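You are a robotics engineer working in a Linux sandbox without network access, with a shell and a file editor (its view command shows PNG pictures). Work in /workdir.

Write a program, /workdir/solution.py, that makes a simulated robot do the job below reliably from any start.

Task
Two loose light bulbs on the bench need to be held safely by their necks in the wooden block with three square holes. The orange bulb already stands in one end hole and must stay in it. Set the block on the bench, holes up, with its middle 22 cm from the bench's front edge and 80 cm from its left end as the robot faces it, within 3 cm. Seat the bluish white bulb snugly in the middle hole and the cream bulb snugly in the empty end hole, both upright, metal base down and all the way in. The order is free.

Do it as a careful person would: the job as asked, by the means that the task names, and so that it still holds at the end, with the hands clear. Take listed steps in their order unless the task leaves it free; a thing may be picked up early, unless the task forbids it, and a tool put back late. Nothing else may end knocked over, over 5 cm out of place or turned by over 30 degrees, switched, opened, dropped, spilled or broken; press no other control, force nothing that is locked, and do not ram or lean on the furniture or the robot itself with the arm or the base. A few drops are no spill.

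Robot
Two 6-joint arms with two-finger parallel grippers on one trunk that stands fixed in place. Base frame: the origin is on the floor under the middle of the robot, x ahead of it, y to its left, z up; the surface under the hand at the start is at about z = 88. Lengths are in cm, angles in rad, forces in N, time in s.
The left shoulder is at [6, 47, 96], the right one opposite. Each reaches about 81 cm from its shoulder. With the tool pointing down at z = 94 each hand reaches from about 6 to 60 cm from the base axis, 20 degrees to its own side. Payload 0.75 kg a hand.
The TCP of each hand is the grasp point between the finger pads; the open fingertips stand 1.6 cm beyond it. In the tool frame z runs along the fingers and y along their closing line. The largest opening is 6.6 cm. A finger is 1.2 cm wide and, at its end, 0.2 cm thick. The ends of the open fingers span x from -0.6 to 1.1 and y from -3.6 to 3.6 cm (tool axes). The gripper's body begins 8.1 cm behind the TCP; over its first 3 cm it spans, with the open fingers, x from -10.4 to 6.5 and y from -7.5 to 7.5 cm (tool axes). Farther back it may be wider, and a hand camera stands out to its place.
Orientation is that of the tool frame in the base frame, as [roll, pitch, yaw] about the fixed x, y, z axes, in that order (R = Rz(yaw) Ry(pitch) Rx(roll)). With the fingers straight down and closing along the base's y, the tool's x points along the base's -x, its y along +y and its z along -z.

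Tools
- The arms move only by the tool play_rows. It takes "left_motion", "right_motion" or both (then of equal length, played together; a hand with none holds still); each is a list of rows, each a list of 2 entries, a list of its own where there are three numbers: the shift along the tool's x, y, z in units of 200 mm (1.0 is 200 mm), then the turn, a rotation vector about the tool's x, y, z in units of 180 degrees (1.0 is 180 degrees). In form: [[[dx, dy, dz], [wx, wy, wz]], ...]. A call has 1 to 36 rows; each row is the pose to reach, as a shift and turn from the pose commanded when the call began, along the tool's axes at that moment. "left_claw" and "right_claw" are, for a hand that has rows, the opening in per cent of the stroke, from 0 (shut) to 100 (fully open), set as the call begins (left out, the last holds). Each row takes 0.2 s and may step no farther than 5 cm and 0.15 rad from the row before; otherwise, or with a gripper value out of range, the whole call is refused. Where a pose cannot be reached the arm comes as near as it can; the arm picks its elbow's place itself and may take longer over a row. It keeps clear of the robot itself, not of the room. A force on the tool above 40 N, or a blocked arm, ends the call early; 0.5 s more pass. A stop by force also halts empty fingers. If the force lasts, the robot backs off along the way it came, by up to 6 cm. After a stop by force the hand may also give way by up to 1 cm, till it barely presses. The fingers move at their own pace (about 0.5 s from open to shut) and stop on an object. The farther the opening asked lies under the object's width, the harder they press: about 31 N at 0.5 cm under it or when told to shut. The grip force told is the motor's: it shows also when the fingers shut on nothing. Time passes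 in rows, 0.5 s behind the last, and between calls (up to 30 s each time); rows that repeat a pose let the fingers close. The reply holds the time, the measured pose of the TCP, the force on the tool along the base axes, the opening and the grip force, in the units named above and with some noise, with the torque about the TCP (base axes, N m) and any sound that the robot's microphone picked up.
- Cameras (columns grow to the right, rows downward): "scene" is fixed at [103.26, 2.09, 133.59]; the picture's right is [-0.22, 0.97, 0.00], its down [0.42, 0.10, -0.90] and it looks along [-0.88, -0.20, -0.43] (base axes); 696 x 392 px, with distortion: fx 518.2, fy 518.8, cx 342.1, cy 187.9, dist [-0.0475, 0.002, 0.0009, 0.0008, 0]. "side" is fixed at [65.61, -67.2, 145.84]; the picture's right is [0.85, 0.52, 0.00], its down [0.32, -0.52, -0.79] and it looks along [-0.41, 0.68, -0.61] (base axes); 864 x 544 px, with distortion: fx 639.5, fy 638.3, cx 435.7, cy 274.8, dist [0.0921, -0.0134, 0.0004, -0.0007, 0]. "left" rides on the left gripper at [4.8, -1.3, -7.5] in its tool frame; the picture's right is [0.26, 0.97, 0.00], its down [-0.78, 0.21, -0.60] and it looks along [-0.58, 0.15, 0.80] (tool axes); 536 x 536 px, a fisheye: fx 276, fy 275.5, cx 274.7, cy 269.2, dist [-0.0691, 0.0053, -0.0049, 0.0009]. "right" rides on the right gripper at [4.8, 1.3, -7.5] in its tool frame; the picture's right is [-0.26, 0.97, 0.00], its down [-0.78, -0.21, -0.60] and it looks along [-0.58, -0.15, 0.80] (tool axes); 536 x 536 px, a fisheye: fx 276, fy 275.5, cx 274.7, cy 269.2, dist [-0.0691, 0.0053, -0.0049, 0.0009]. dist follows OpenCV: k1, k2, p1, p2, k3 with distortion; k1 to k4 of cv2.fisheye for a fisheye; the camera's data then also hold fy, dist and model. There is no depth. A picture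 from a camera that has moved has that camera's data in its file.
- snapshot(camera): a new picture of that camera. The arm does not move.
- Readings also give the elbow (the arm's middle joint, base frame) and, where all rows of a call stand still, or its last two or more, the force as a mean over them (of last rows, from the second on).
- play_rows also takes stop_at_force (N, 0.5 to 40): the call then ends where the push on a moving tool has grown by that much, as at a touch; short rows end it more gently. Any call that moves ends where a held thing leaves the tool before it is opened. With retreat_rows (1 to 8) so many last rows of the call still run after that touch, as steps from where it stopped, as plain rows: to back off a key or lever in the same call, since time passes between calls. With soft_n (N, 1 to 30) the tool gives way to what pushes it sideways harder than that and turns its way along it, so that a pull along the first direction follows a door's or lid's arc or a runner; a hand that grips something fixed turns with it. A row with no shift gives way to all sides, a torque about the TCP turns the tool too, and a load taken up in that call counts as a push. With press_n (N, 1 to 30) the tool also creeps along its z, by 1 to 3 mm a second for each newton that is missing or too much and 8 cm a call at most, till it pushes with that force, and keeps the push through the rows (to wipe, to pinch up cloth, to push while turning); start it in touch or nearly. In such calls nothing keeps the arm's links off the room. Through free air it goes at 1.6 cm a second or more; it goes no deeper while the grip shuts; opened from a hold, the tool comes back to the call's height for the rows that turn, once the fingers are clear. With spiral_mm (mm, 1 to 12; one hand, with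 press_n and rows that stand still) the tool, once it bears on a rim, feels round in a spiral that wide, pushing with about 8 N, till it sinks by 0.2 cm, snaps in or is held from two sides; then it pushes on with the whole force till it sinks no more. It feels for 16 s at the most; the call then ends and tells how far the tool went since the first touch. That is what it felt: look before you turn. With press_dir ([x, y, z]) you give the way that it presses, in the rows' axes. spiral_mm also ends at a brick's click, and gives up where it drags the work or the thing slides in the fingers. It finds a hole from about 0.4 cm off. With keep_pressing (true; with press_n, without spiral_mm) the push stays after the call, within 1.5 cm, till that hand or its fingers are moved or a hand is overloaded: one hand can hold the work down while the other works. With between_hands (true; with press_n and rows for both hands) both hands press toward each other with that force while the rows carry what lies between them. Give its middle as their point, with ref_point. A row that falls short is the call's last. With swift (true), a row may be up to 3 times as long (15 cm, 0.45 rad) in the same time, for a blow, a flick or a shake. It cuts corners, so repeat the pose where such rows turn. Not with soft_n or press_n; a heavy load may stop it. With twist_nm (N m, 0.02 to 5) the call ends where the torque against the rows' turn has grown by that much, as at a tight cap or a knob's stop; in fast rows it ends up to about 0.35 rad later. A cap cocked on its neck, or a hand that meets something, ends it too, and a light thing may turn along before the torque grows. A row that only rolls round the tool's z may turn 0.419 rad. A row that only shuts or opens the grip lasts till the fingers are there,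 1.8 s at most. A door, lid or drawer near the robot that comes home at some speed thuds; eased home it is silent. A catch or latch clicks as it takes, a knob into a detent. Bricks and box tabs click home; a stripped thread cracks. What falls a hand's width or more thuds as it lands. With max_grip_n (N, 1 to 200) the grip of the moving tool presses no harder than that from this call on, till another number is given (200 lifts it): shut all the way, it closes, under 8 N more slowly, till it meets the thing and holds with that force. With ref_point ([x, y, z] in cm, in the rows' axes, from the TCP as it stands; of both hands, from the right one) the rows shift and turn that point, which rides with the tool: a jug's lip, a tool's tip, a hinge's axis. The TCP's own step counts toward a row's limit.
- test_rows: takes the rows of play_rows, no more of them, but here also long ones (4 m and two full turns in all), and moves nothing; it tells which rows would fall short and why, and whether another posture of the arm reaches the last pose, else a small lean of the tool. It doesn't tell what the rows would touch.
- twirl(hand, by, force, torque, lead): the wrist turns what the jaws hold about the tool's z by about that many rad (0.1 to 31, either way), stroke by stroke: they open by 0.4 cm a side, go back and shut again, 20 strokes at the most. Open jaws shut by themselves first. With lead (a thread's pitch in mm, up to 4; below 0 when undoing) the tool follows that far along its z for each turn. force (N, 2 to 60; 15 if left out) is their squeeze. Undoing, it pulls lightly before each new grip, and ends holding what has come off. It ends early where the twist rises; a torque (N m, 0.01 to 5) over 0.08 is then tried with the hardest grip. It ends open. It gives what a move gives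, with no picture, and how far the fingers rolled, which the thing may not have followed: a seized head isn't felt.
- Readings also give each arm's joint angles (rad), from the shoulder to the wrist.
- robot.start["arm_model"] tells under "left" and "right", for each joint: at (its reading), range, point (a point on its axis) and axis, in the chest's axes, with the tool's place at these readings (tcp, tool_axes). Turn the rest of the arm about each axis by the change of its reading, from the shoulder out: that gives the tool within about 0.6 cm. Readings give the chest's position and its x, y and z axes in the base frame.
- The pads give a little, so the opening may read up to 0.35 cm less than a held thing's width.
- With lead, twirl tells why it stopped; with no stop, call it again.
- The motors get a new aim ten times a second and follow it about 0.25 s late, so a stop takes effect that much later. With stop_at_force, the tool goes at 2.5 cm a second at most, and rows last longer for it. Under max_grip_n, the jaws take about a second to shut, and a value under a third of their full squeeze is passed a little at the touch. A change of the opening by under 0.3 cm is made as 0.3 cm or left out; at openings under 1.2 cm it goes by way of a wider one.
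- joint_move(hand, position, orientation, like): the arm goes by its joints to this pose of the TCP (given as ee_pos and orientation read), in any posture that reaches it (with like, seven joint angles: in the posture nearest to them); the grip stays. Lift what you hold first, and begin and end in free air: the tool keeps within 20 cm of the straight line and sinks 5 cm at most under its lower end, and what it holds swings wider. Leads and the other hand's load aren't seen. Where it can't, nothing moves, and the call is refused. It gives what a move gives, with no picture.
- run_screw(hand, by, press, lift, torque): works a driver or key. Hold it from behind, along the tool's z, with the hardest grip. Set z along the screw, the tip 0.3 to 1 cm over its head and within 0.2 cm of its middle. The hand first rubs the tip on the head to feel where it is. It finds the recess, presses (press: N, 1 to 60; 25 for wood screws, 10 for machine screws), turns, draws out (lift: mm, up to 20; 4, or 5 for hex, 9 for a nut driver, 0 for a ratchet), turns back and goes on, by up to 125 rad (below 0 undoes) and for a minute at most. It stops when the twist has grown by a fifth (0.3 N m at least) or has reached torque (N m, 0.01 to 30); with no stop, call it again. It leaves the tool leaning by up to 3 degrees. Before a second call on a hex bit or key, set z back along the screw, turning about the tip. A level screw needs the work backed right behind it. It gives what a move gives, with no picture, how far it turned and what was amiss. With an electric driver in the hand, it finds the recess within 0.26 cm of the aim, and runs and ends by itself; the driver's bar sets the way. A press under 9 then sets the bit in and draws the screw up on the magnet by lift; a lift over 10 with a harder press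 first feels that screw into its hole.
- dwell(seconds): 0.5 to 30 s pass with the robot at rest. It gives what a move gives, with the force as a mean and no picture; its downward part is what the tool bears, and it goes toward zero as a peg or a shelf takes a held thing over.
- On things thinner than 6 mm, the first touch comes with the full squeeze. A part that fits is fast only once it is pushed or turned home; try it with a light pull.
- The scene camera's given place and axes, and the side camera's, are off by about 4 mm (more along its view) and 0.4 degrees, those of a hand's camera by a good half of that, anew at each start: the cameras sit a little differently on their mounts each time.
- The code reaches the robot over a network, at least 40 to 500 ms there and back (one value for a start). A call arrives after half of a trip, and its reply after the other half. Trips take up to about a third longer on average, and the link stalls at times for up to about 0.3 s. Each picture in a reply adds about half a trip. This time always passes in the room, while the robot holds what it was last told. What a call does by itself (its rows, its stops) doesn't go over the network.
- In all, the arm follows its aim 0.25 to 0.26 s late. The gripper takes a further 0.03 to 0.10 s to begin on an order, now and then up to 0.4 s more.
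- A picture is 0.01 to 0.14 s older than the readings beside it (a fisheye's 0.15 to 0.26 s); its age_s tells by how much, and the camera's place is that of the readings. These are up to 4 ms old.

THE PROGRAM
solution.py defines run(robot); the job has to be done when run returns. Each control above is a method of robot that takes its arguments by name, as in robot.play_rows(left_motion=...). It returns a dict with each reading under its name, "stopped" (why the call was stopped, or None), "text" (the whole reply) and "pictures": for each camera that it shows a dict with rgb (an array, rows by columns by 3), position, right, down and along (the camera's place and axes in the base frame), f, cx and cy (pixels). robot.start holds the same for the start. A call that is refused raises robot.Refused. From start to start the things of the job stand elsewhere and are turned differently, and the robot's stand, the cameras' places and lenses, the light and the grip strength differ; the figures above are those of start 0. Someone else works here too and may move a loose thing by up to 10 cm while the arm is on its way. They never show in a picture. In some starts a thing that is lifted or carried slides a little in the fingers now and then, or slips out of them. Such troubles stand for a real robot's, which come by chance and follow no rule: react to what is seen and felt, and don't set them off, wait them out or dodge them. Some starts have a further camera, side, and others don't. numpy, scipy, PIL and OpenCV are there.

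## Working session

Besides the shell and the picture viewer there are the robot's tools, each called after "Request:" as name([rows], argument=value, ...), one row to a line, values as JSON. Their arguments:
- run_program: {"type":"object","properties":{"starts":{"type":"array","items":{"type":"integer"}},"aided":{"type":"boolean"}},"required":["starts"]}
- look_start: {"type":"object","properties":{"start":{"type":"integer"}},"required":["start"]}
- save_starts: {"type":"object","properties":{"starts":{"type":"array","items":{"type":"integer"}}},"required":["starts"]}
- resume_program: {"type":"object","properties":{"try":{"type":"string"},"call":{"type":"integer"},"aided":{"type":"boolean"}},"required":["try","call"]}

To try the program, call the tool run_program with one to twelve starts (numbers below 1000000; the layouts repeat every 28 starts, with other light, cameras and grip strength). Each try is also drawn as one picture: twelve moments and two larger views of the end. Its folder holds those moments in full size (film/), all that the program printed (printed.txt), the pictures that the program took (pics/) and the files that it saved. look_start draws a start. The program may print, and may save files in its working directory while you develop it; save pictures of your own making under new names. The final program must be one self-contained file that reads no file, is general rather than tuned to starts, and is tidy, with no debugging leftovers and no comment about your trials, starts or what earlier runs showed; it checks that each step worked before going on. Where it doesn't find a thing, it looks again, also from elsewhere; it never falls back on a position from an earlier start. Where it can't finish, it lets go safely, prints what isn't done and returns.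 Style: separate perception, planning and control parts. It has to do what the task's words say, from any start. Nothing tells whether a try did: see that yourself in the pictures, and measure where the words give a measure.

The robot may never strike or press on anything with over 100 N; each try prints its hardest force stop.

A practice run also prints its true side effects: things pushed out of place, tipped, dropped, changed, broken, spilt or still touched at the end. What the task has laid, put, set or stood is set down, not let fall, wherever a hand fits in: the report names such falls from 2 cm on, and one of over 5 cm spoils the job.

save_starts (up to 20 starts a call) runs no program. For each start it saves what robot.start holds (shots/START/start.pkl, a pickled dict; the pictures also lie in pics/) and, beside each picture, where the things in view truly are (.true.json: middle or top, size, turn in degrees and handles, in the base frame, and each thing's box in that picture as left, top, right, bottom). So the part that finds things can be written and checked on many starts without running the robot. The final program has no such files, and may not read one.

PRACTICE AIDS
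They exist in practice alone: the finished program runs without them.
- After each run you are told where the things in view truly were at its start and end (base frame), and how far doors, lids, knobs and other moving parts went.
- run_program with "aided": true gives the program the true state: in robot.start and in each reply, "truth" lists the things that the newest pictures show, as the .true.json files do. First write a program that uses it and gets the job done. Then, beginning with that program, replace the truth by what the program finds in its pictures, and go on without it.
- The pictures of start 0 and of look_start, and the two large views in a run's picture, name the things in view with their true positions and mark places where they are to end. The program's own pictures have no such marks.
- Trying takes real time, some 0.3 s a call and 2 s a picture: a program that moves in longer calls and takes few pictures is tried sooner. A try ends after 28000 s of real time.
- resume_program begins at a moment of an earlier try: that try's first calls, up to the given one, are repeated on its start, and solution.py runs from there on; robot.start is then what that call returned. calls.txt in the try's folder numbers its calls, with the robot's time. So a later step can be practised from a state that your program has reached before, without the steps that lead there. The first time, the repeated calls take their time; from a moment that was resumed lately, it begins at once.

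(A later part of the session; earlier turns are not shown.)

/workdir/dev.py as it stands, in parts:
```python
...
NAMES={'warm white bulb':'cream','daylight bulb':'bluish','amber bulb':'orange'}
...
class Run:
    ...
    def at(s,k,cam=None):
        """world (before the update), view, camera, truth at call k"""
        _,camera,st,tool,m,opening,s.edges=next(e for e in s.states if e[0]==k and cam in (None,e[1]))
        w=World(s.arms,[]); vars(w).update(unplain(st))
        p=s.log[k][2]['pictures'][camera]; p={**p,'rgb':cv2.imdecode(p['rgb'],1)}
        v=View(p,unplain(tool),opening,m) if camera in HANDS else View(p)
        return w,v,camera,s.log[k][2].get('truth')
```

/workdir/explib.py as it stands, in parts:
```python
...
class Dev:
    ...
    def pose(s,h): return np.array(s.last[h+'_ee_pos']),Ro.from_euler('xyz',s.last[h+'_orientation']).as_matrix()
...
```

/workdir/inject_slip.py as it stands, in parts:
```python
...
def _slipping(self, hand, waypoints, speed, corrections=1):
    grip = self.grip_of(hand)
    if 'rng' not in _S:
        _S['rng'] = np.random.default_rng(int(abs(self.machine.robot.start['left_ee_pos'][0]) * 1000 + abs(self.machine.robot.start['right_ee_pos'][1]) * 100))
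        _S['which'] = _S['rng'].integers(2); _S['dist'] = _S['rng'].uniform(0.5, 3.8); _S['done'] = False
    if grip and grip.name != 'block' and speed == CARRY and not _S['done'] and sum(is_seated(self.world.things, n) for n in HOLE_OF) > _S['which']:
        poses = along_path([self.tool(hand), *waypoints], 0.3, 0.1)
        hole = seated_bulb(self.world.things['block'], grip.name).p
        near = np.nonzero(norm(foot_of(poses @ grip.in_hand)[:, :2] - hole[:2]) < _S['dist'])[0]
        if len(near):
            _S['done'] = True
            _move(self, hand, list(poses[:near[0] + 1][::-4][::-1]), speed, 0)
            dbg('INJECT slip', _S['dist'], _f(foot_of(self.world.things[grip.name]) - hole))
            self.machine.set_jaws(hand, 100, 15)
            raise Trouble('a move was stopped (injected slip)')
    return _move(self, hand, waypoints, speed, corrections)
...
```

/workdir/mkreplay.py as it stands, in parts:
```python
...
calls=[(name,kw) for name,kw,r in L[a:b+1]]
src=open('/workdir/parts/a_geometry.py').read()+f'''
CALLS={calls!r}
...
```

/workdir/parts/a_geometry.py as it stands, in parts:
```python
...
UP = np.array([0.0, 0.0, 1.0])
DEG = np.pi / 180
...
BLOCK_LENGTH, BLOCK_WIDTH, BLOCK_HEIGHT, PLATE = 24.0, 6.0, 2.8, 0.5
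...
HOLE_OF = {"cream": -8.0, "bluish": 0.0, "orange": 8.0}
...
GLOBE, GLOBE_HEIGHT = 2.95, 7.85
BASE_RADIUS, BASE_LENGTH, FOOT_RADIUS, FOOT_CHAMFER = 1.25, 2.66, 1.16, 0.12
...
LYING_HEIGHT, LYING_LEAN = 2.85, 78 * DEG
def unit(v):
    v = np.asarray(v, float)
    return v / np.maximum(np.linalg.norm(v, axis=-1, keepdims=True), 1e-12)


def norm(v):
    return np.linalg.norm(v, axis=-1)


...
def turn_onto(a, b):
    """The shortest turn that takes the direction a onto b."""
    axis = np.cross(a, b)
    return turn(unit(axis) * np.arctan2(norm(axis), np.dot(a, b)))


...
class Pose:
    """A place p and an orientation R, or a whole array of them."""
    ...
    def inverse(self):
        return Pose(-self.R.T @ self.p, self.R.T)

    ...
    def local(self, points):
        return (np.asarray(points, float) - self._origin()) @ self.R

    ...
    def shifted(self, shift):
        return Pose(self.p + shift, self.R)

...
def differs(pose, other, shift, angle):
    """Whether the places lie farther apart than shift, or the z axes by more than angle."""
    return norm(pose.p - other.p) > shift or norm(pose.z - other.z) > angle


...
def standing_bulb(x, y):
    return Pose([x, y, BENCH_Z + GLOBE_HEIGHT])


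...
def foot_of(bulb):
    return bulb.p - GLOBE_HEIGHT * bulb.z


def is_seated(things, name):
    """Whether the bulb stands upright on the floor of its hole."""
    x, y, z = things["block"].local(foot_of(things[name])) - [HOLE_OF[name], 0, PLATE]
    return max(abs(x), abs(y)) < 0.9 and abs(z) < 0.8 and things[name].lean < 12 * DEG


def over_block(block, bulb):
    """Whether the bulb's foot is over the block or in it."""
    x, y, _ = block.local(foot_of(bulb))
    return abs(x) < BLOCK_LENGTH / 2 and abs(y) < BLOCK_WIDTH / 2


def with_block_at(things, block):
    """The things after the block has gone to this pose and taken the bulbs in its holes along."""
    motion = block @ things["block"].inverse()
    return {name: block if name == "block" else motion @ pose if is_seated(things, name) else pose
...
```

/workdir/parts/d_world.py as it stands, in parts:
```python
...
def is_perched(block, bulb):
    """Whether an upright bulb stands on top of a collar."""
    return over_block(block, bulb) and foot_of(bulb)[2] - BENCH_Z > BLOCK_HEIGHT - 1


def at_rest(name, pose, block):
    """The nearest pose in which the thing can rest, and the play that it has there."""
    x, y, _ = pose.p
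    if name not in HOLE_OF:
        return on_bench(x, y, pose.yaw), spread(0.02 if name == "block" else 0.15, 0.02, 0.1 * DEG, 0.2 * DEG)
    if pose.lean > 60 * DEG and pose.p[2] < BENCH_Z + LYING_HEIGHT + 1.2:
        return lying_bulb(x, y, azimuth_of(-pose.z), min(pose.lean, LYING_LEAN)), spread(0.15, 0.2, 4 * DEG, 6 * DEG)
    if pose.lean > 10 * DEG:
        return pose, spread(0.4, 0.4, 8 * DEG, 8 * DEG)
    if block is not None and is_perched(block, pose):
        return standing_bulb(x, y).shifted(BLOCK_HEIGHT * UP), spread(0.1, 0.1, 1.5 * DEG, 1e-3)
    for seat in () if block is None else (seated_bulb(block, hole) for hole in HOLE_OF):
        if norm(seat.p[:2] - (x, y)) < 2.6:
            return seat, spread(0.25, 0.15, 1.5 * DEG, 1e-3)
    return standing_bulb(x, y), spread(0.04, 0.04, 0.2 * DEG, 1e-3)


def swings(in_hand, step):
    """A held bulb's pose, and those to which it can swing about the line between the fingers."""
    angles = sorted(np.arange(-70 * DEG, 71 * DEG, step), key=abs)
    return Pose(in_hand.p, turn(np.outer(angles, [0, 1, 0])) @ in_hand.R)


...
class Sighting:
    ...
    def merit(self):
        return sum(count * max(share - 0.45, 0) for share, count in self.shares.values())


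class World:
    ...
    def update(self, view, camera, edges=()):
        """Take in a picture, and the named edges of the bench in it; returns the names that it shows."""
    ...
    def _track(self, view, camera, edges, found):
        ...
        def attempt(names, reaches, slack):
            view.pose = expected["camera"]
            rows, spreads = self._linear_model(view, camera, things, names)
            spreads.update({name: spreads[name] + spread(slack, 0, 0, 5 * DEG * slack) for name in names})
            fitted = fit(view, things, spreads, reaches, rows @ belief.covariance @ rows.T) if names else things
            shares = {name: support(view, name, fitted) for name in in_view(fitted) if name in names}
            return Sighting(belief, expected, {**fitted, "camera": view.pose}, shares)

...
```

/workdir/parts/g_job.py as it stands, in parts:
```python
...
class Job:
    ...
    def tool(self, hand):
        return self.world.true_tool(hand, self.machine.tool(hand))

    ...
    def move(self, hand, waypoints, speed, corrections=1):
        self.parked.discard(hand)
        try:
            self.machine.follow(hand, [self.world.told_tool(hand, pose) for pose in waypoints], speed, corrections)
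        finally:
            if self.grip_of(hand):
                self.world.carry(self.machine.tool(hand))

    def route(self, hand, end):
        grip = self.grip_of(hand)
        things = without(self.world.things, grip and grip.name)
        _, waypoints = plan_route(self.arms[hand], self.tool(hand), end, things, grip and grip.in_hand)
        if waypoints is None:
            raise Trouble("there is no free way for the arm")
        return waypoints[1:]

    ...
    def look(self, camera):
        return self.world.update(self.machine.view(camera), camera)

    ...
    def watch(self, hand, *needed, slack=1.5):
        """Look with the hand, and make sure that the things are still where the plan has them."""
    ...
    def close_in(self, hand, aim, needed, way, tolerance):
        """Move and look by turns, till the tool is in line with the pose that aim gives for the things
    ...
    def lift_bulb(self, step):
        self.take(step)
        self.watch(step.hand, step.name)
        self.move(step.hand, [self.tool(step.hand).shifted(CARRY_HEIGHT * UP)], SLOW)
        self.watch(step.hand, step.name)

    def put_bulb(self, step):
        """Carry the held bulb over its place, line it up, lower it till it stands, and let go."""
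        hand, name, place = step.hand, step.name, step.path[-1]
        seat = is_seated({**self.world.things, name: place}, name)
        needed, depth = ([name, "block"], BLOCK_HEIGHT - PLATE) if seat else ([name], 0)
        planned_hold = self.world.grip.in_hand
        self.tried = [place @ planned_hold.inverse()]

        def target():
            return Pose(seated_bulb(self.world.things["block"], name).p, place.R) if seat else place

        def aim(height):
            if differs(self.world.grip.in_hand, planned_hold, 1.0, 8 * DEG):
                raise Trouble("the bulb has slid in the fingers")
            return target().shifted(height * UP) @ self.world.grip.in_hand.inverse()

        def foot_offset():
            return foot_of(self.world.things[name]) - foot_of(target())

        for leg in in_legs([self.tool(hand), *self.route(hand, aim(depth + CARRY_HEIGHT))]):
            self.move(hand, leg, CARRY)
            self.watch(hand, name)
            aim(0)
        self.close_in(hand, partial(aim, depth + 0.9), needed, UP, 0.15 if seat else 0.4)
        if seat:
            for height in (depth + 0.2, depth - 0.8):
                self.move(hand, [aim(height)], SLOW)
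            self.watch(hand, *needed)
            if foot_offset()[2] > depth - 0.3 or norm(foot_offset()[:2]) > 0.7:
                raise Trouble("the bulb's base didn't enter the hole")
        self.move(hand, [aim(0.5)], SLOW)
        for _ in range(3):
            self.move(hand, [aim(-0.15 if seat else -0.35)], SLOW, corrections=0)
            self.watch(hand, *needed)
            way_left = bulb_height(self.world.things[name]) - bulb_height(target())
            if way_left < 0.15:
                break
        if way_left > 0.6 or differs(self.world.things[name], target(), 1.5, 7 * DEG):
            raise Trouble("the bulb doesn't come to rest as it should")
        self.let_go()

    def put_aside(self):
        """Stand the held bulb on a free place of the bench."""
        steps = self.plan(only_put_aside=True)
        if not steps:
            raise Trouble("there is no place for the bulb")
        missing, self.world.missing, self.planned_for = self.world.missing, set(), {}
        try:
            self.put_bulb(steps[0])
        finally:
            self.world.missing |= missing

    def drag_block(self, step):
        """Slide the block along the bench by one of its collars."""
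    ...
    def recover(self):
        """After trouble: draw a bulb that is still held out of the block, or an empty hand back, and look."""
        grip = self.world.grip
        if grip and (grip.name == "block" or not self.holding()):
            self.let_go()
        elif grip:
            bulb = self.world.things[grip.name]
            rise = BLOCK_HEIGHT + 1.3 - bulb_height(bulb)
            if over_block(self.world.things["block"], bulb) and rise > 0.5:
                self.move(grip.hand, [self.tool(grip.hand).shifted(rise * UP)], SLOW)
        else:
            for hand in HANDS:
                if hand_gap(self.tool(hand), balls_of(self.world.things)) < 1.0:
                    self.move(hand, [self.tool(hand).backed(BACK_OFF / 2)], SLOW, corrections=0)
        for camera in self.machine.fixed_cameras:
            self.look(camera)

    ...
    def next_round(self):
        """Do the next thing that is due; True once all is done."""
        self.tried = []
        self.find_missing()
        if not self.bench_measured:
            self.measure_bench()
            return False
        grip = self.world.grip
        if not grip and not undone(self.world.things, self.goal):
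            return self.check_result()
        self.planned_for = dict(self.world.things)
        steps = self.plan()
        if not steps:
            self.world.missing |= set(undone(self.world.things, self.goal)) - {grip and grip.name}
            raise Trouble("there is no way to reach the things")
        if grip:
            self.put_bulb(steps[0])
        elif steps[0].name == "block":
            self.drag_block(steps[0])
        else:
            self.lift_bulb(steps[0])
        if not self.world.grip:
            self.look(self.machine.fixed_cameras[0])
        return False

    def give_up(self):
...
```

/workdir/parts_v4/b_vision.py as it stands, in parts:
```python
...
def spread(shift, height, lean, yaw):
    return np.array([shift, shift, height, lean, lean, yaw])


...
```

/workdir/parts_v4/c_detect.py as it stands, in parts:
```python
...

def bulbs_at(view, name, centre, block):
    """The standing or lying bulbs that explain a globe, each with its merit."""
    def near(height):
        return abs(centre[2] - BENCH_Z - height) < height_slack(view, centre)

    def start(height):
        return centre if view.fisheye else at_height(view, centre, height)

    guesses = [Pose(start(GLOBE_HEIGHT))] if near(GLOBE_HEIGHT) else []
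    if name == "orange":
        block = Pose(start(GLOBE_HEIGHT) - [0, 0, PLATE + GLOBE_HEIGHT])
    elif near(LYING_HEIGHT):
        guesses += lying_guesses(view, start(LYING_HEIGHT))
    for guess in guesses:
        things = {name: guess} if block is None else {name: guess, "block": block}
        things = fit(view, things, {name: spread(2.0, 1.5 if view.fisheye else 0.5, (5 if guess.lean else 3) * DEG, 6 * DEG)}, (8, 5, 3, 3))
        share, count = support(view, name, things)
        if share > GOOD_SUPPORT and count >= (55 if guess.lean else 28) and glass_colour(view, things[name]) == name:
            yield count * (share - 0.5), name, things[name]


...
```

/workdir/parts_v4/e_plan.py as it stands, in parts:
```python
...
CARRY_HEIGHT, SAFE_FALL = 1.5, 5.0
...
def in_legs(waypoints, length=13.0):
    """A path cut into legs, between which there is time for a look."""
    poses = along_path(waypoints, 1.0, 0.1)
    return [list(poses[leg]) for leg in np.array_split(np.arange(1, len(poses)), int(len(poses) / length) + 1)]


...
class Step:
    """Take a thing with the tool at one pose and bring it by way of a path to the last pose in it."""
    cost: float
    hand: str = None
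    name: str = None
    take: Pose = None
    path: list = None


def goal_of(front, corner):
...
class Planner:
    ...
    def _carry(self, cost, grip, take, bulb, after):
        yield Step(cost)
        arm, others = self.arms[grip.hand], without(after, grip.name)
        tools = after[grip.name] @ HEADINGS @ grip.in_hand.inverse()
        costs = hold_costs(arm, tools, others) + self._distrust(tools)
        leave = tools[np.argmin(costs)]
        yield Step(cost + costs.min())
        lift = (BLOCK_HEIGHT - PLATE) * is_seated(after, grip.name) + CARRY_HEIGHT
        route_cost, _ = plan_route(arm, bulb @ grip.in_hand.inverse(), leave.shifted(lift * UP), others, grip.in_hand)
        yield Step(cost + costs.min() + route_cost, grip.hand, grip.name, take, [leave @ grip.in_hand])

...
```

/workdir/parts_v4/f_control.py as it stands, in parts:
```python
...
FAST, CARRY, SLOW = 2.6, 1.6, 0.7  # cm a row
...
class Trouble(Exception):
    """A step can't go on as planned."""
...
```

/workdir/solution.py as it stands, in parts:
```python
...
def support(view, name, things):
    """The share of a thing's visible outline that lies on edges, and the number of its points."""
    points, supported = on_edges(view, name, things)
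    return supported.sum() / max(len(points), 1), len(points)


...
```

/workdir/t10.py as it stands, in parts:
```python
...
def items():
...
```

```bash
cd /workdir; python3 - <<'EOF'
def sub(path, old, new):
    s=open(path).read(); assert s.count(old)==1,(path,old,s.count(old)); open(path,'w').write(s.replace(old,new))
p='parts/a_geometry.py'
sub(p,'''    """Whether the bulb's foot is over the block or in it."""
    x, y, _ = block.local(foot_of(bulb))
    return abs(x) < BLOCK_LENGTH / 2 and abs(y) < BLOCK_WIDTH / 2
''','''    """Whether the bulb's foot is over the block or in it."""
    x, y, _ = block.local(foot_of(bulb))
    return max(abs(x) - BLOCK_LENGTH / 2, abs(y) - BLOCK_WIDTH / 2) < BASE_RADIUS / 2


def nearest_seat(block, point):
    return min((seated_bulb(block, name) for name in HOLE_OF), key=lambda seat: norm(seat.p - point))
''')
p='parts/d_world.py'
sub(p,'''    if block is not None and is_perched(block, pose):
        return standing_bulb(x, y).shifted(BLOCK_HEIGHT * UP), spread(0.1, 0.1, 1.5 * DEG, 1e-3)
    for seat in () if block is None else (seated_bulb(block, hole) for hole in HOLE_OF):
        if norm(seat.p[:2] - (x, y)) < 2.6:
            return seat, spread(0.25, 0.15, 1.5 * DEG, 1e-3)
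    return standing_bulb(x, y), spread(0.04, 0.04, 0.2 * DEG, 1e-3)
''','''    if block is None or not over_block(block, pose):
        return standing_bulb(x, y), spread(0.04, 0.04, 0.2 * DEG, 1e-3)
    if is_perched(block, pose):
        return standing_bulb(x, y).shifted(BLOCK_HEIGHT * UP), spread(0.1, 0.1, 1.5 * DEG, 1e-3)
    return nearest_seat(block, pose.p), spread(0.25, 0.15, 1.5 * DEG, 1e-3)
''')
p='parts/c_detect.py'
sub(p,'''    """The standing or lying bulbs that explain a globe, each with its merit."""''','''    """The standing, leaning or lying bulbs that explain a globe, each with its merit."""''')
sub(p,'''    if name == "orange":
        block = Pose(start(GLOBE_HEIGHT) - [0, 0, PLATE + GLOBE_HEIGHT])
    elif near(LYING_HEIGHT):
''','''    if guesses and block is not None:
        guesses += leaning_guesses(block, guesses[0].p)
    if name == "orange" and block is None:
        block = Pose(start(GLOBE_HEIGHT) - [0, 0, PLATE + GLOBE_HEIGHT])
    elif near(LYING_HEIGHT):
''')
sub(p,'''def bulbs_at(''','''def leaning_guesses(block, centre):
    """The way of leaning in a hole with the globe here, if there is one."""
    hole = foot_of(nearest_seat(block, centre)) + (BLOCK_HEIGHT - PLATE) / 2 * UP
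    bulb = Pose(centre, turn_onto(UP, unit(centre - hole)))
    return [bulb] if 10 * DEG < bulb.lean < 40 * DEG else []


def bulbs_at(''')
p='parts/e_plan.py'
sub(p,'''    take: Pose = None
    path: list = None
''','''    take: Pose = None
    path: list = None
    in_hand: Pose = None
''')
sub(p,'grip.hand, grip.name, take, [leave @ grip.in_hand])','grip.hand, grip.name, take, [leave @ grip.in_hand], grip.in_hand)')
p='parts/g_job.py'
s=open(p).read()
a=s.index('    def put_bulb('); b=s.index('    def put_aside(')
s=s[:a]+'''    def put_bulb(self, step):
        """Carry the held bulb over its place, line it up, lower it till it stands, and let go."""
        hand, name, place = step.hand, step.name, step.path[-1]
        seat = is_seated({**self.world.things, name: place}, name)
        needed, depth = ([name, "block"], BLOCK_HEIGHT - PLATE) if seat else ([name], 0)
        self.tried = [place @ step.in_hand.inverse()]

        def target():
            return Pose(seated_bulb(self.world.things["block"], name).p, place.R) if seat else place

        def aim(height):
            if differs(self.world.grip.in_hand, step.in_hand, 1.0, 8 * DEG):
                raise Trouble("the bulb has slid in the fingers")
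            return target().shifted(height * UP) @ self.world.grip.in_hand.inverse()

        def in_hole():
            offset = foot_of(self.world.things[name]) - foot_of(target())
            return seat and offset[2] < depth - 0.3 and norm(offset[:2]) < 0.9

        if not in_hole():
            for leg in in_legs([self.tool(hand), *self.route(hand, aim(depth + CARRY_HEIGHT))]):
                self.move(hand, leg, CARRY)
                self.watch(hand, name)
                aim(0)
            self.close_in(hand, partial(aim, depth + 0.9), needed, UP, 0.15 if seat else 0.4)
        if seat:
            if not in_hole():
                self.move(hand, [aim(depth + 0.2)], SLOW)
            self.move(hand, [aim(depth - 0.8)], SLOW)
            self.watch(hand, *needed)
            if not in_hole():
                raise Trouble("the bulb's base didn't enter the hole")
'''+s[s.index('        self.move(hand, [aim(0.5)], SLOW)'):]
open(p,'w').write(s)
sub(p,'''        if grip:
            self.put_bulb(steps[0])
        elif steps[0].name == "block":
            self.drag_block(steps[0])
        else:
            self.lift_bulb(steps[0])
        if not self.world.grip:
            self.look(self.machine.fixed_cameras[0])
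''','''        if steps[0].name == "block":
            self.drag_block(steps[0])
        else:
            if not grip:
                self.lift_bulb(steps[0])
            self.put_bulb(steps[0])
        self.look(self.machine.fixed_cameras[0])
''')
EOF
./build.sh; cat > t24.py <<'EOF'
# redo looks of a run with the current code: t24.py run calls...
from dev import *
R=Run(sys.argv[1])
for k in map(int,sys.argv[2:]):
    w,v,c,T=R.at(k); t=time.time(); seen=w.update(v,c)
    tr={NAMES[x['name']]:x for x in T or [] if x['name'] in NAMES}
    print(k,c,f'{time.time()-t:.1f}s',sorted(seen),'missing',w.missing,' '.join(f"{n}:l{p.lean/DEG:.0f} e{np.round(p.p-(GLOBE_HEIGHT-5.3)*p.z-tr[n]['centre'],1)}L{tr[n].get('tilt',0)}" for n,p in w.things.items() if n in tr and n in seen))
EOF
OMP_NUM_THREADS=1 python3 t24.py 021_start57 117 118 119 122 126 128 129 133 136 137 138 140 141
```

```text
2172 solution.py
117 right 6.3s ['block', 'bluish', 'cream'] missing set() cream:l24 e[ 0.1 -0.  -0.1]L24 bluish:l0 e[ 0.3 -0.   0. ]L0
118 scene 1.0s ['block', 'bluish', 'cream', 'orange'] missing set() orange:l0 e[ 0.1 -0.2  0. ]L0 cream:l0 e[-1.4 -0.8 -0.1]L24 bluish:l0 e[ 0.3 -0.   0. ]L0
119 side 6.9s ['block', 'bluish', 'cream', 'orange'] missing set() orange:l0 e[ 0.  -0.2  0. ]L0 cream:l24 e[-0.2  0.1 -0.4]L24 bluish:l0 e[ 0.3 -0.1  0. ]L0
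122 right 7.2s ['block', 'bluish', 'cream', 'orange'] missing set() orange:l0 e[ 0.  -0.2  0. ]L0 cream:l24 e[ 0.  -0.1 -0.1]L24 bluish:l0 e[ 0.2 -0.1  0. ]L0
126 left 8.5s ['block', 'bluish', 'cream', 'orange'] missing set() orange:l0 e[ 0.  -0.2  0. ]L0 cream:l33 e[ 0.2 -0.4 -0.4]L24 bluish:l0 e[ 0.2 -0.1  0. ]L0
128 scene 5.5s ['block', 'bluish', 'cream', 'orange'] missing set() orange:l0 e[ 0.  -0.2  0. ]L0 cream:l18 e[-0.6 -0.6 -0.5]L24 bluish:l0 e[ 0.2 -0.1  0. ]L0
129 side 5.2s ['block', 'bluish', 'cream', 'orange'] missing set() orange:l0 e[ 0.  -0.2  0. ]L0 cream:l24 e[-0.3  0.1 -0.4]L24 bluish:l0 e[ 0.2 -0.1  0. ]L0
133 right 0.9s ['block', 'bluish', 'cream'] missing set() cream:l0 e[-1.5 -0.9 -0.1]L24 bluish:l0 e[ 0.2 -0.1  0. ]L0
136 right 4.4s ['block', 'cream'] missing set() cream:l26 e[-0.   0.  -0.1]L24
137 right 5.0s ['block', 'cream'] missing set() cream:l26 e[-0.  -0.  -0.1]L24
138 scene 1.2s ['block', 'bluish', 'cream', 'orange'] missing set() orange:l0 e[ 0.  -0.2  0. ]L0 cream:l0 e[-1.5 -0.9 -0.1]L24 bluish:l0 e[ 0.2 -0.1  0. ]L0
140 scene 5.0s ['block', 'bluish', 'cream', 'orange'] missing set() orange:l0 e[ 0.  -0.2  0. ]L0 cream:l18 e[-0.6 -0.6 -0.5]L24 bluish:l0 e[ 0.2 -0.1  0. ]L0
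141 side 7.3s ['block', 'bluish', 'cream', 'orange'] missing set() orange:l0 e[ 0.  -0.2  0. ]L0 cream:l24 e[-0.3  0.1 -0.4]L24 bluish:l0 e[ 0.2 -0.1  0. ]L0
```

```bash
cd /workdir; python3 - <<'EOF'
def sub(path, old, new):
    s=open(path).read(); assert s.count(old)==1,(path,old,s.count(old)); open(path,'w').write(s.replace(old,new))
p='parts/d_world.py'
sub(p,'''            shares = {name: support(view, name, fitted) for name in in_view(fitted) if name in names}
''','''            shares = {name: support(view, name, fitted) if could_rest(name, fitted) else (0, 0)
                      for name in in_view(fitted) if name in names}
''')
sub(p,'''def swings(''','''def could_rest(name, things):
    """Whether a thing could rest about where it is put."""
    return norm(at_rest(name, things[name], things.get("block"))[0].p - things[name].p) < 1.3


def swings(''')
EOF
./build.sh;  OMP_NUM_THREADS=1 python3 t24.py 021_start57 117 118 133 144; cat inject_slip.py >> solution.py; sed -i 's/uniform(0.5, 3.8)/uniform(0.7, 1.3)/' solution.py
```

```text
2178 solution.py
117 right 7.0s ['block', 'bluish', 'cream'] missing set() cream:l24 e[ 0.1 -0.  -0.1]L24 bluish:l0 e[ 0.3 -0.   0. ]L0
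118 scene 6.7s ['block', 'bluish', 'cream', 'orange'] missing set() orange:l0 e[ 0.1 -0.2  0. ]L0 cream:l18 e[-0.6 -0.5 -0.4]L24 bluish:l0 e[ 0.3 -0.1  0. ]L0
133 right 6.3s ['block', 'bluish', 'cream'] missing set() cream:l26 e[ 0.  -0.  -0.1]L24 bluish:l0 e[ 0.2 -0.1  0. ]L0
144 right 4.2s ['block', 'bluish', 'cream', 'orange'] missing set() orange:l0 e[ 0.  -0.2  0. ]L0 cream:l25 e[ 0.  -0.  -0.1]L24 bluish:l0 e[ 0.2 -0.1  0. ]L0
```

Request:
run_program(starts=[57,63,64,65,66,67], aided=true)

```text
start 57: the program ran to its end; ended at 348 s after 208 calls; force stops 0; side effects: none; picture: runs/022_start57/film.png
truly, at the start (base frame, cm): bulb holding block middle [45.8, -7.2, 89.4], turned 90.0 degrees; daylight bulb middle [43.0, 21.3, 93.3], turned 131.0 degrees; middle bulb block hole top [45.8, -7.2, 88.5], turned 90.0 degrees; warm white bulb middle [32.8, -24.1, 93.3], turned 81.0 degrees; right bulb block hole top [45.8, -15.2, 88.5], turned 90.0 degrees; amber bulb middle [45.8, 0.8, 93.8], turned 90.0 degrees; cable lug middle [56.5, -16.4, 88.6], turned 99.0 degrees; cable lug middle [61.0, -15.2, 88.6], turned 92.0 degrees; cartridge fuse middle [56.5, 0.0, 89.0], turned 98.0 degrees; cartridge fuse middle [55.5, 10.0, 89.0], turned 78.0 degrees; cable lug middle [65.5, -14.0, 88.6], turned 85.0 degrees; sleeved wire splice middle [62.5, -37.0, 88.3], turned 85.0 degrees; battery drawer middle [41.9, -5.0, 75.7], slid to 0.0 (shut 0.0, open 36.0); voltage test pen middle [55.0, 26.3, 88.8], turned -90.0 degrees; fuse tester switch middle [64.0, -0.5, 91.5], turned to -20.0 degrees (shut -20.0, open 20.0); voltage test pen switch middle [55.0, 31.2, 89.9], turned to -20.0 degrees (shut -20.0, open 20.0)
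truly, at the end (base frame, cm): bulb holding block middle [47.3, 5.0, 89.4], turned 74.0 degrees; repair bench top top [63.0, -5.0, 88.0], turned -90.0 degrees; daylight bulb middle [47.4, 5.0, 93.8], turned 31.0 degrees; middle bulb block hole top [47.3, 5.0, 88.5], turned 74.0 degrees; warm white bulb middle [45.2, -2.6, 93.8], turned 89.0 degrees; right bulb block hole top [45.1, -2.8, 88.5], turned 74.0 degrees; penlight cell middle [40.0, 61.0, 88.6], turned 170.0 degrees; voltage test pen switch middle [55.0, 31.2, 89.9], turned to -20.0 degrees (shut -20.0, open 20.0); voltage test pen middle [55.0, 26.3, 88.8], turned -90.0 degrees; guest room remote middle [44.0, 68.0, 89.2], turned -90.0 degrees; amber bulb middle [49.4, 12.7, 93.8], turned 74.0 degrees; sleeved wire splice middle [62.5, -37.0, 88.3], turned 85.0 degrees; left hinge screw head middle [29.0, -75.5, 93.5], turned to 0.0 degrees (shut 0.0, open 360.0); guest room smoke alarm middle [62.0, 55.0, 89.9], turned -90.0 degrees; dead battery tub middle [54.7, -66.5, 91.8], turned 90.0 degrees; left hinge screw middle [29.0, -75.5, 92.2], slid to 0.0 (shut 0.0, open 1.6)
truly, parts that move: battery drawer slides from 0 (shut) to 360 (open) mm: 0 at the start, 0 to 0 on the way, 0 at the end; fuse tester switch turns from -20 (shut) to 20 (open) degrees: -20 at the start, -20 to -20 on the way, -20 at the end; voltage test pen switch turns from -20 (shut) to 20 (open) degrees: -20 at the start, -20 to -20 on the way, -20 at the end; left hinge screw head turns from 0 (shut) to 360 (open) degrees: 0 at the start, 0 to 0 on the way, 0 at the end; left hinge screw slides from 0 (shut) to 16 (open) mm: 0 at the start, 0 to 0 on the way, 0 at the end; guest room smoke alarm test key slides from 0 (shut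) to 3 (open) mm: -0 at the start, -0 to -0 on the way, -0 at the end; guest room hair dryer reset key slides from 0 (shut) to 3 (open) mm: -0 at the start, -0 to -0 on the way, -0 at the end; terminal drawer slides from 0 (shut) to 360 (open) mm: 0 at the start, 0 to 0 on the way, 0 at the end
Planning anew: elsewhere than planned for: orange.
Planning anew: a move was stopped (injected slip).
Done: the bulbs are seated and the block is at its place.

start 63: the program ran to its end; ended at 511 s after 254 calls; force stops 0; side effects: none; picture: runs/022_start63/film.png
truly, at the start (base frame, cm): bulb holding block middle [60.2, -22.6, 89.4], turned 90.0 degrees; repair bench top top [68.0, -5.0, 88.0], turned -90.0 degrees; daylight bulb middle [41.5, 7.7, 93.3], turned -79.0 degrees; middle bulb block hole top [60.2, -22.6, 88.5], turned 90.0 degrees; warm white bulb middle [44.4, -29.7, 93.3], turned -140.0 degrees; right bulb block hole top [60.2, -30.6, 88.5], turned 90.0 degrees; amber bulb middle [60.2, -14.6, 93.8], turned 90.0 degrees; battery drawer middle [46.9, -5.0, 75.7], slid to 0.0 (shut 0.0, open 36.0); cartridge fuse middle [67.6, 10.0, 89.0], turned 78.0 degrees; cartridge fuse middle [68.6, 0.0, 89.0], turned 98.0 degrees
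truly, at the end (base frame, cm): bulb holding block middle [52.2, 5.0, 89.4], turned 90.0 degrees; repair bench top top [68.0, -5.0, 88.0], turned -90.0 degrees; daylight bulb middle [52.4, 5.1, 93.8], turned 32.0 degrees; middle bulb block hole top [52.2, 5.0, 88.5], turned 90.0 degrees; warm white bulb middle [52.2, -3.0, 93.8], turned -171.0 degrees; right bulb block hole top [52.2, -3.0, 88.5], turned 90.0 degrees; penlight cell middle [45.0, 61.0, 88.6], turned 170.0 degrees; guest room remote middle [49.0, 68.0, 89.2], turned -90.0 degrees; left hinge screw head middle [34.0, -75.5, 93.5], turned to 0.0 degrees (shut 0.0, open 360.0); left hinge screw middle [34.0, -75.5, 92.2], slid to 0.0 (shut 0.0, open 1.6); amber bulb middle [52.3, 13.0, 93.8], turned 91.0 degrees; dead battery tub middle [59.7, -66.5, 91.8], turned 90.0 degrees; sleeved wire splice middle [67.5, -37.1, 88.3], turned 85.0 degrees; voltage test pen switch middle [67.1, 31.2, 89.9], turned to -20.0 degrees (shut -20.0, open 20.0); terminal drawer middle [46.9, -61.0, 75.7], slid to 0.0 (shut 0.0, open 36.0); middle hinge screw head middle [34.0, -81.0, 93.5], turned to 0.0 degrees (shut 0.0, open 360.0)
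truly, parts that move: battery drawer slides from 0 (shut) to 360 (open) mm: 0 at the start, 0 to 0 on the way, 0 at the end; terminal drawer slides from 0 (shut) to 360 (open) mm: 0 at the start, 0 to 0 on the way, 0 at the end; voltage test pen switch turns from -20 (shut) to 20 (open) degrees: -20 at the start, -20 to -20 on the way, -20 at the end; fuse tester switch turns from -20 (shut) to 20 (open) degrees: -20 at the start, -20 to -20 on the way, -20 at the end; hand tool drawer slides from 0 (shut) to 360 (open) mm: 0 at the start, 0 to 0 on the way, 0 at the end; remote battery bay spring contact slides from 0 (shut) to 8 (open) mm: -0 at the start, -0 to -0 on the way, -0 at the end; remote tester switch turns from -20 (shut) to 20 (open) degrees: -20 at the start, -20 to -20 on the way, -20 at the end; guest room remote power key slides from 0 (shut) to 3 (open) mm: -0 at the start, -0 to -0 on the way, -0 at the end
Planning anew: a move was stopped (injected slip).
Done: the bulbs are seated and the block is at its place.

start 64: the program ran to its end; ended at 298 s after 184 calls; force stops 0; side effects: none; picture: runs/022_start64/film.png
truly, at the start (base frame, cm): bulb holding block middle [50.6, -15.0, 89.4], turned 90.0 degrees; repair bench top top [68.0, -15.0, 88.0], turned -90.0 degrees; daylight bulb middle [41.7, -1.4, 93.3], turned -7.0 degrees; middle bulb block hole top [50.6, -15.0, 88.5], turned 90.0 degrees; warm white bulb middle [48.8, -33.3, 93.3], turned -109.0 degrees; right bulb block hole top [50.6, -23.0, 88.5], turned 90.0 degrees; penlight cell middle [45.0, 51.0, 88.6], turned 170.0 degrees; remote battery bay spring contact middle [46.6, 58.0, 90.8], slid to -0.0 (shut 0.0, open 0.8); guest room remote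 middle [49.0, 58.0, 89.2], turned -90.0 degrees; amber bulb middle [50.6, -7.0, 93.8], turned 90.0 degrees; sponge middle [41.0, 69.5, 89.6]; guest room remote power key middle [55.8, 58.0, 89.9], slid to -0.0 (shut 0.0, open 0.3); cable lug middle [62.7, -26.4, 88.6], turned 99.0 degrees; guest room smoke alarm test key middle [63.5, 45.0, 91.1], slid to -0.0 (shut 0.0, open 0.3); remote tester middle [55.0, 69.0, 89.7], turned -90.0 degrees; hand tool drawer middle [46.9, 41.0, 75.7], slid to 0.0 (shut 0.0, open 36.0)
truly, at the end (base frame, cm): bulb holding block middle [52.4, -5.1, 89.4], turned 91.0 degrees; repair bench top top [68.0, -15.0, 88.0], turned -90.0 degrees; daylight bulb middle [52.4, -5.1, 93.8], turned 36.0 degrees; middle bulb block hole top [52.4, -5.1, 88.5], turned 91.0 degrees; warm white bulb middle [52.6, -12.9, 93.8], turned -37.0 degrees; right bulb block hole top [52.5, -13.1, 88.5], turned 91.0 degrees; penlight cell middle [45.0, 51.0, 88.6], turned 170.0 degrees; guest room remote middle [49.0, 58.0, 89.2], turned -90.0 degrees; guest room remote power key middle [55.8, 58.0, 89.9], slid to -0.0 (shut 0.0, open 0.3); sponge middle [41.0, 69.5, 89.6]; guest room smoke alarm test key middle [63.5, 45.0, 91.1], slid to -0.0 (shut 0.0, open 0.3); hand tool drawer middle [46.9, 41.0, 75.7], slid to 0.0 (shut 0.0, open 36.0); smoke alarm battery bay spring contact middle [68.2, 42.5, 92.1], slid to -0.0 (shut 0.0, open 0.6); guest room smoke alarm middle [67.0, 45.0, 89.9], turned -90.0 degrees; cable lug middle [62.7, -26.4, 88.6], turned 99.0 degrees; voltage test pen switch middle [61.2, 21.2, 89.9], turned to -20.0 degrees (shut -20.0, open 20.0)
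truly, parts that move: remote battery bay spring contact slides from 0 (shut) to 8 (open) mm: -0 at the start, -0 to -0 on the way, -0 at the end; guest room remote power key slides from 0 (shut) to 3 (open) mm: -0 at the start, -0 to -0 on the way, -0 at the end; guest room smoke alarm test key slides from 0 (shut) to 3 (open) mm: -0 at the start, -0 to -0 on the way, -0 at the end; hand tool drawer slides from 0 (shut) to 360 (open) mm: 0 at the start, 0 to 0 on the way, 0 at the end; voltage test pen switch turns from -20 (shut) to 20 (open) degrees: -20 at the start, -20 to -20 on the way, -20 at the end; battery drawer slides from 0 (shut) to 360 (open) mm: 0 at the start, 0 to 0 on the way, 0 at the end; fuse tester switch turns from -20 (shut) to 20 (open) degrees: -20 at the start, -20 to -20 on the way, -20 at the end; remote tester switch turns from -20 (shut) to 20 (open) degrees: -20 at the start, -20 to -20 on the way, -20 at the end
Planning anew: a move was stopped (injected slip).
Done: the bulbs are seated and the block is at its place.

start 65: the program ran to its end; ended at 713 s after 407 calls; force stops 0; side effects: none; picture: runs/022_start65/film.png
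truly, at the start (base frame, cm): bulb holding block middle [41.8, -14.9, 89.4], turned 90.0 degrees; repair bench top top [63.0, -15.0, 88.0], turned -90.0 degrees; daylight bulb middle [31.6, 5.9, 93.3], turned -10.0 degrees; middle bulb block hole top [41.8, -14.9, 88.5], turned 90.0 degrees; warm white bulb middle [27.6, -27.1, 93.3], turned -154.0 degrees; right bulb block hole top [41.8, -22.9, 88.5], turned 90.0 degrees; amber bulb middle [41.8, -6.9, 93.8], turned 90.0 degrees; cartridge fuse middle [53.3, 0.0, 89.0], turned 78.0 degrees; cartridge fuse middle [54.3, -10.0, 89.0], turned 98.0 degrees; voltage test pen middle [52.8, 16.3, 88.8], turned -90.0 degrees; voltage test pen switch middle [52.8, 21.2, 89.9], turned to -20.0 degrees (shut -20.0, open 20.0); cable lug middle [54.3, -26.4, 88.6], turned 99.0 degrees; battery drawer middle [41.9, -15.0, 75.7], slid to 0.0 (shut 0.0, open 36.0); fuse tester switch middle [61.8, -10.5, 91.5], turned to -20.0 degrees (shut -20.0, open 20.0); cable lug middle [58.8, -25.2, 88.6], turned 92.0 degrees; fuse tester middle [64.3, -6.0, 90.0], turned -90.0 degrees
truly, at the end (base frame, cm): bulb holding block middle [47.1, -5.4, 89.4], turned 91.0 degrees; repair bench top top [63.0, -15.0, 88.0], turned -90.0 degrees; daylight bulb middle [47.1, -5.3, 93.8], turned -24.0 degrees; middle bulb block hole top [47.1, -5.4, 88.5], turned 91.0 degrees; warm white bulb middle [47.3, -13.2, 93.8], turned -3.0 degrees; right bulb block hole top [47.2, -13.4, 88.5], turned 91.0 degrees; penlight cell middle [40.0, 51.0, 88.6], turned 170.0 degrees; guest room remote middle [44.0, 58.0, 89.2], turned -90.0 degrees; guest room smoke alarm test key middle [58.5, 45.0, 91.1], slid to -0.0 (shut 0.0, open 0.3); cable lug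 middle [54.3, -26.4, 88.6], turned 99.0 degrees; sponge middle [36.0, 69.5, 89.6]; smoke alarm battery bay spring contact middle [63.2, 42.5, 92.1], slid to -0.0 (shut 0.0, open 0.6); voltage test pen switch middle [52.8, 21.2, 89.9], turned to -20.0 degrees (shut -20.0, open 20.0); guest room smoke alarm middle [62.0, 45.0, 89.9], turned -90.0 degrees; hand tool drawer middle [41.9, 41.0, 75.7], slid to 0.0 (shut 0.0, open 36.0); sleeved wire splice middle [62.5, -47.0, 88.3], turned 85.0 degrees
truly, parts that move: voltage test pen switch turns from -20 (shut) to 20 (open) degrees: -20 at the start, -20 to -20 on the way, -20 at the end; battery drawer slides from 0 (shut) to 360 (open) mm: 0 at the start, 0 to 0 on the way, 0 at the end; fuse tester switch turns from -20 (shut) to 20 (open) degrees: -20 at the start, -20 to -20 on the way, -20 at the end; hand tool drawer slides from 0 (shut) to 360 (open) mm: 0 at the start, 0 to 0 on the way, 0 at the end; guest room smoke alarm test key slides from 0 (shut) to 3 (open) mm: -0 at the start, -0 to -0 on the way, -0 at the end; remote tester switch turns from -20 (shut) to 20 (open) degrees: -20 at the start, -20 to -20 on the way, -20 at the end; remote battery bay spring contact slides from 0 (shut) to 8 (open) mm: -0 at the start, -0 to -0 on the way, -0 at the end; guest room remote power key slides from 0 (shut) to 3 (open) mm: -0 at the start, -0 to -0 on the way, -0 at the end
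Planning anew: the bulb has slid in the fingers.
Planning anew: the bulb has slid in the fingers.
Planning anew: a move was stopped (injected slip).
Planning anew: not found: cream.
Planning anew: elsewhere than planned for: cream.
Planning anew: not seen where expected: cream.
Planning anew: the bulb has slid in the fingers.
Done: the bulbs are seated and the block is at its place.

start 66: the program ran to its end; ended at 277 s after 133 calls; force stops 0; side effects: none; picture: runs/022_start66/film.png
truly, at the start (base frame, cm): bulb holding block middle [54.3, -17.6, 89.4], turned 90.0 degrees; repair bench top top [68.0, -10.0, 88.0], turned -90.0 degrees; daylight bulb middle [44.5, 14.3, 93.3], turned 8.0 degrees; middle bulb block hole top [54.3, -17.6, 88.5], turned 90.0 degrees; warm white bulb middle [40.9, -26.5, 93.3], turned 51.0 degrees; right bulb block hole top [54.3, -25.6, 88.5], turned 90.0 degrees; amber bulb middle [54.3, -9.6, 93.8], turned 90.0 degrees; battery drawer middle [46.9, -10.0, 75.7], slid to 0.0 (shut 0.0, open 36.0); cartridge fuse middle [67.2, 5.0, 89.0], turned 78.0 degrees; cable lug middle [68.2, -21.4, 88.6], turned 99.0 degrees
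truly, at the end (base frame, cm): bulb holding block middle [52.0, -0.5, 89.4], turned 75.0 degrees; repair bench top top [68.0, -10.0, 88.0], turned -90.0 degrees; daylight bulb middle [52.0, -0.6, 93.8], turned -34.0 degrees; middle bulb block hole top [52.0, -0.5, 88.5], turned 75.0 degrees; warm white bulb middle [50.1, -8.2, 93.8], turned 123.0 degrees; right bulb block hole top [50.0, -8.2, 88.5], turned 75.0 degrees; penlight cell middle [45.0, 56.0, 88.6], turned 170.0 degrees; remote battery bay spring contact middle [46.6, 63.0, 90.8], slid to -0.0 (shut 0.0, open 0.8); guest room remote middle [49.0, 63.0, 89.2], turned -90.0 degrees; guest room smoke alarm test key middle [63.5, 50.0, 91.1], slid to -0.0 (shut 0.0, open 0.3); guest room remote power key middle [55.8, 63.0, 89.9], slid to -0.0 (shut 0.0, open 0.3); sponge middle [41.0, 74.5, 89.6]; smoke alarm battery bay spring contact middle [68.2, 47.5, 92.1], slid to -0.0 (shut 0.0, open 0.6); guest room smoke alarm middle [67.0, 50.0, 89.9], turned -90.0 degrees; sleeved wire splice middle [67.5, -42.0, 88.3], turned 85.0 degrees; left hinge screw head middle [34.0, -80.5, 93.5], turned to 0.0 degrees (shut 0.0, open 360.0)
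truly, parts that move: battery drawer slides from 0 (shut) to 360 (open) mm: 0 at the start, 0 to 0 on the way, 0 at the end; left hinge screw head turns from 0 (shut) to 360 (open) degrees: 0 at the start, 0 to 0 on the way, 0 at the end; left hinge screw slides from 0 (shut) to 16 (open) mm: 0 at the start, 0 to 0 on the way, 0 at the end; voltage test pen switch turns from -20 (shut) to 20 (open) degrees: -20 at the start, -20 to -20 on the way, -20 at the end; hand tool drawer slides from 0 (shut) to 360 (open) mm: 0 at the start, 0 to 0 on the way, 0 at the end; guest room smoke alarm test key slides from 0 (shut) to 3 (open) mm: -0 at the start, -0 to -0 on the way, -0 at the end; guest room hair dryer reset key slides from 0 (shut) to 3 (open) mm: -0 at the start, -0 to -0 on the way, -0 at the end; remote battery bay spring contact slides from 0 (shut) to 8 (open) mm: -0 at the start, -0 to -0 on the way, -0 at the end
Planning anew: elsewhere than planned for: cream.
Planning anew: a move was stopped (injected slip).
Done: the bulbs are seated and the block is at its place.

start 67: the program ran to its end; ended at 998 s after 389 calls; force stops 0; side effects: fuse good was pushed out of place; picture: runs/022_start67/film.png
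truly, at the start (base frame, cm): bulb holding block middle [59.8, -11.3, 89.4], turned 90.0 degrees; repair bench top top [73.0, -10.0, 88.0], turned -90.0 degrees; daylight bulb middle [42.2, 17.4, 93.3], turned 108.0 degrees; middle bulb block hole top [59.8, -11.3, 88.5], turned 90.0 degrees; warm white bulb middle [49.5, -17.1, 93.3], turned -174.0 degrees; right bulb block hole top [59.8, -19.3, 88.5], turned 90.0 degrees; amber bulb middle [59.8, -3.3, 93.8], turned 90.0 degrees; battery drawer middle [51.9, -10.0, 75.7], slid to 0.0 (shut 0.0, open 36.0); cable lug middle [67.2, -21.4, 88.6], turned 99.0 degrees; cartridge fuse middle [67.2, -5.0, 89.0], turned 98.0 degrees; cartridge fuse middle [66.2, 5.0, 89.0], turned 78.0 degrees; voltage test pen middle [65.7, 21.3, 88.8], turned -90.0 degrees; cable lug middle [71.7, -20.2, 88.6], turned 92.0 degrees
truly, at the end (base frame, cm): bulb holding block middle [56.9, -0.2, 89.4], turned 75.0 degrees; repair bench top top [73.0, -10.0, 88.0], turned -90.0 degrees; daylight bulb middle [63.9, -0.7, 91.2], turned -128.0 degrees; middle bulb block hole top [56.9, -0.2, 88.5], turned 75.0 degrees; warm white bulb middle [54.9, -7.9, 93.8], turned -148.0 degrees; right bulb block hole top [54.7, -7.9, 88.5], turned 75.0 degrees; penlight cell middle [50.0, 56.0, 88.6], turned 170.0 degrees; guest room remote middle [54.0, 63.0, 89.2], turned -90.0 degrees; hand tool drawer middle [51.9, 46.0, 75.7], slid to 0.0 (shut 0.0, open 36.0); sponge middle [46.0, 74.5, 89.6]; guest room smoke alarm test key middle [68.5, 50.0, 91.1], slid to -0.0 (shut 0.0, open 0.3); voltage test pen switch middle [65.7, 26.2, 89.9], turned to -20.0 degrees (shut -20.0, open 20.0); left hinge screw head middle [39.0, -80.5, 93.5],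 turned to 0.0 degrees (shut 0.0, open 360.0); left hinge screw middle [39.0, -80.5, 92.2], slid to 0.0 (shut 0.0, open 1.6); voltage test pen middle [65.7, 21.3, 88.8], turned -90.0 degrees; smoke alarm battery bay spring contact middle [73.2, 47.5, 92.1], slid to -0.0 (shut 0.0, open 0.6)
truly, parts that move: battery drawer slides from 0 (shut) to 360 (open) mm: 0 at the start, 0 to 0 on the way, 0 at the end; left hinge screw slides from 0 (shut) to 16 (open) mm: 0 at the start, 0 to 0 on the way, 0 at the end; voltage test pen switch turns from -20 (shut) to 20 (open) degrees: -20 at the start, -20 to -20 on the way, -20 at the end; hand tool drawer slides from 0 (shut) to 360 (open) mm: 0 at the start, 0 to 0 on the way, 0 at the end; guest room smoke alarm test key slides from 0 (shut) to 3 (open) mm: -0 at the start, -0 to -0 on the way, -0 at the end; remote battery bay spring contact slides from 0 (shut) to 8 (open) mm: -0 at the start, -0 to -0 on the way, -0 at the end; remote tester switch turns from -20 (shut) to 20 (open) degrees: -20 at the start, -20 to -20 on the way, -20 at the end; guest room remote power key slides from 0 (shut) to 3 (open) mm: -0 at the start, -0 to -0 on the way, -0 at the end
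Planning anew: elsewhere than planned for: bluish.
Planning anew: a move was stopped (injected slip).
Planning anew: not found: bluish.
Planning anew: not found: bluish.
Planning anew: not found: bluish.
Planning anew: not found: bluish.
Planning anew: not found: bluish.
Planning anew: not found: bluish.
Not done, or not seen to be done: block, cream, bluish, orange.
```

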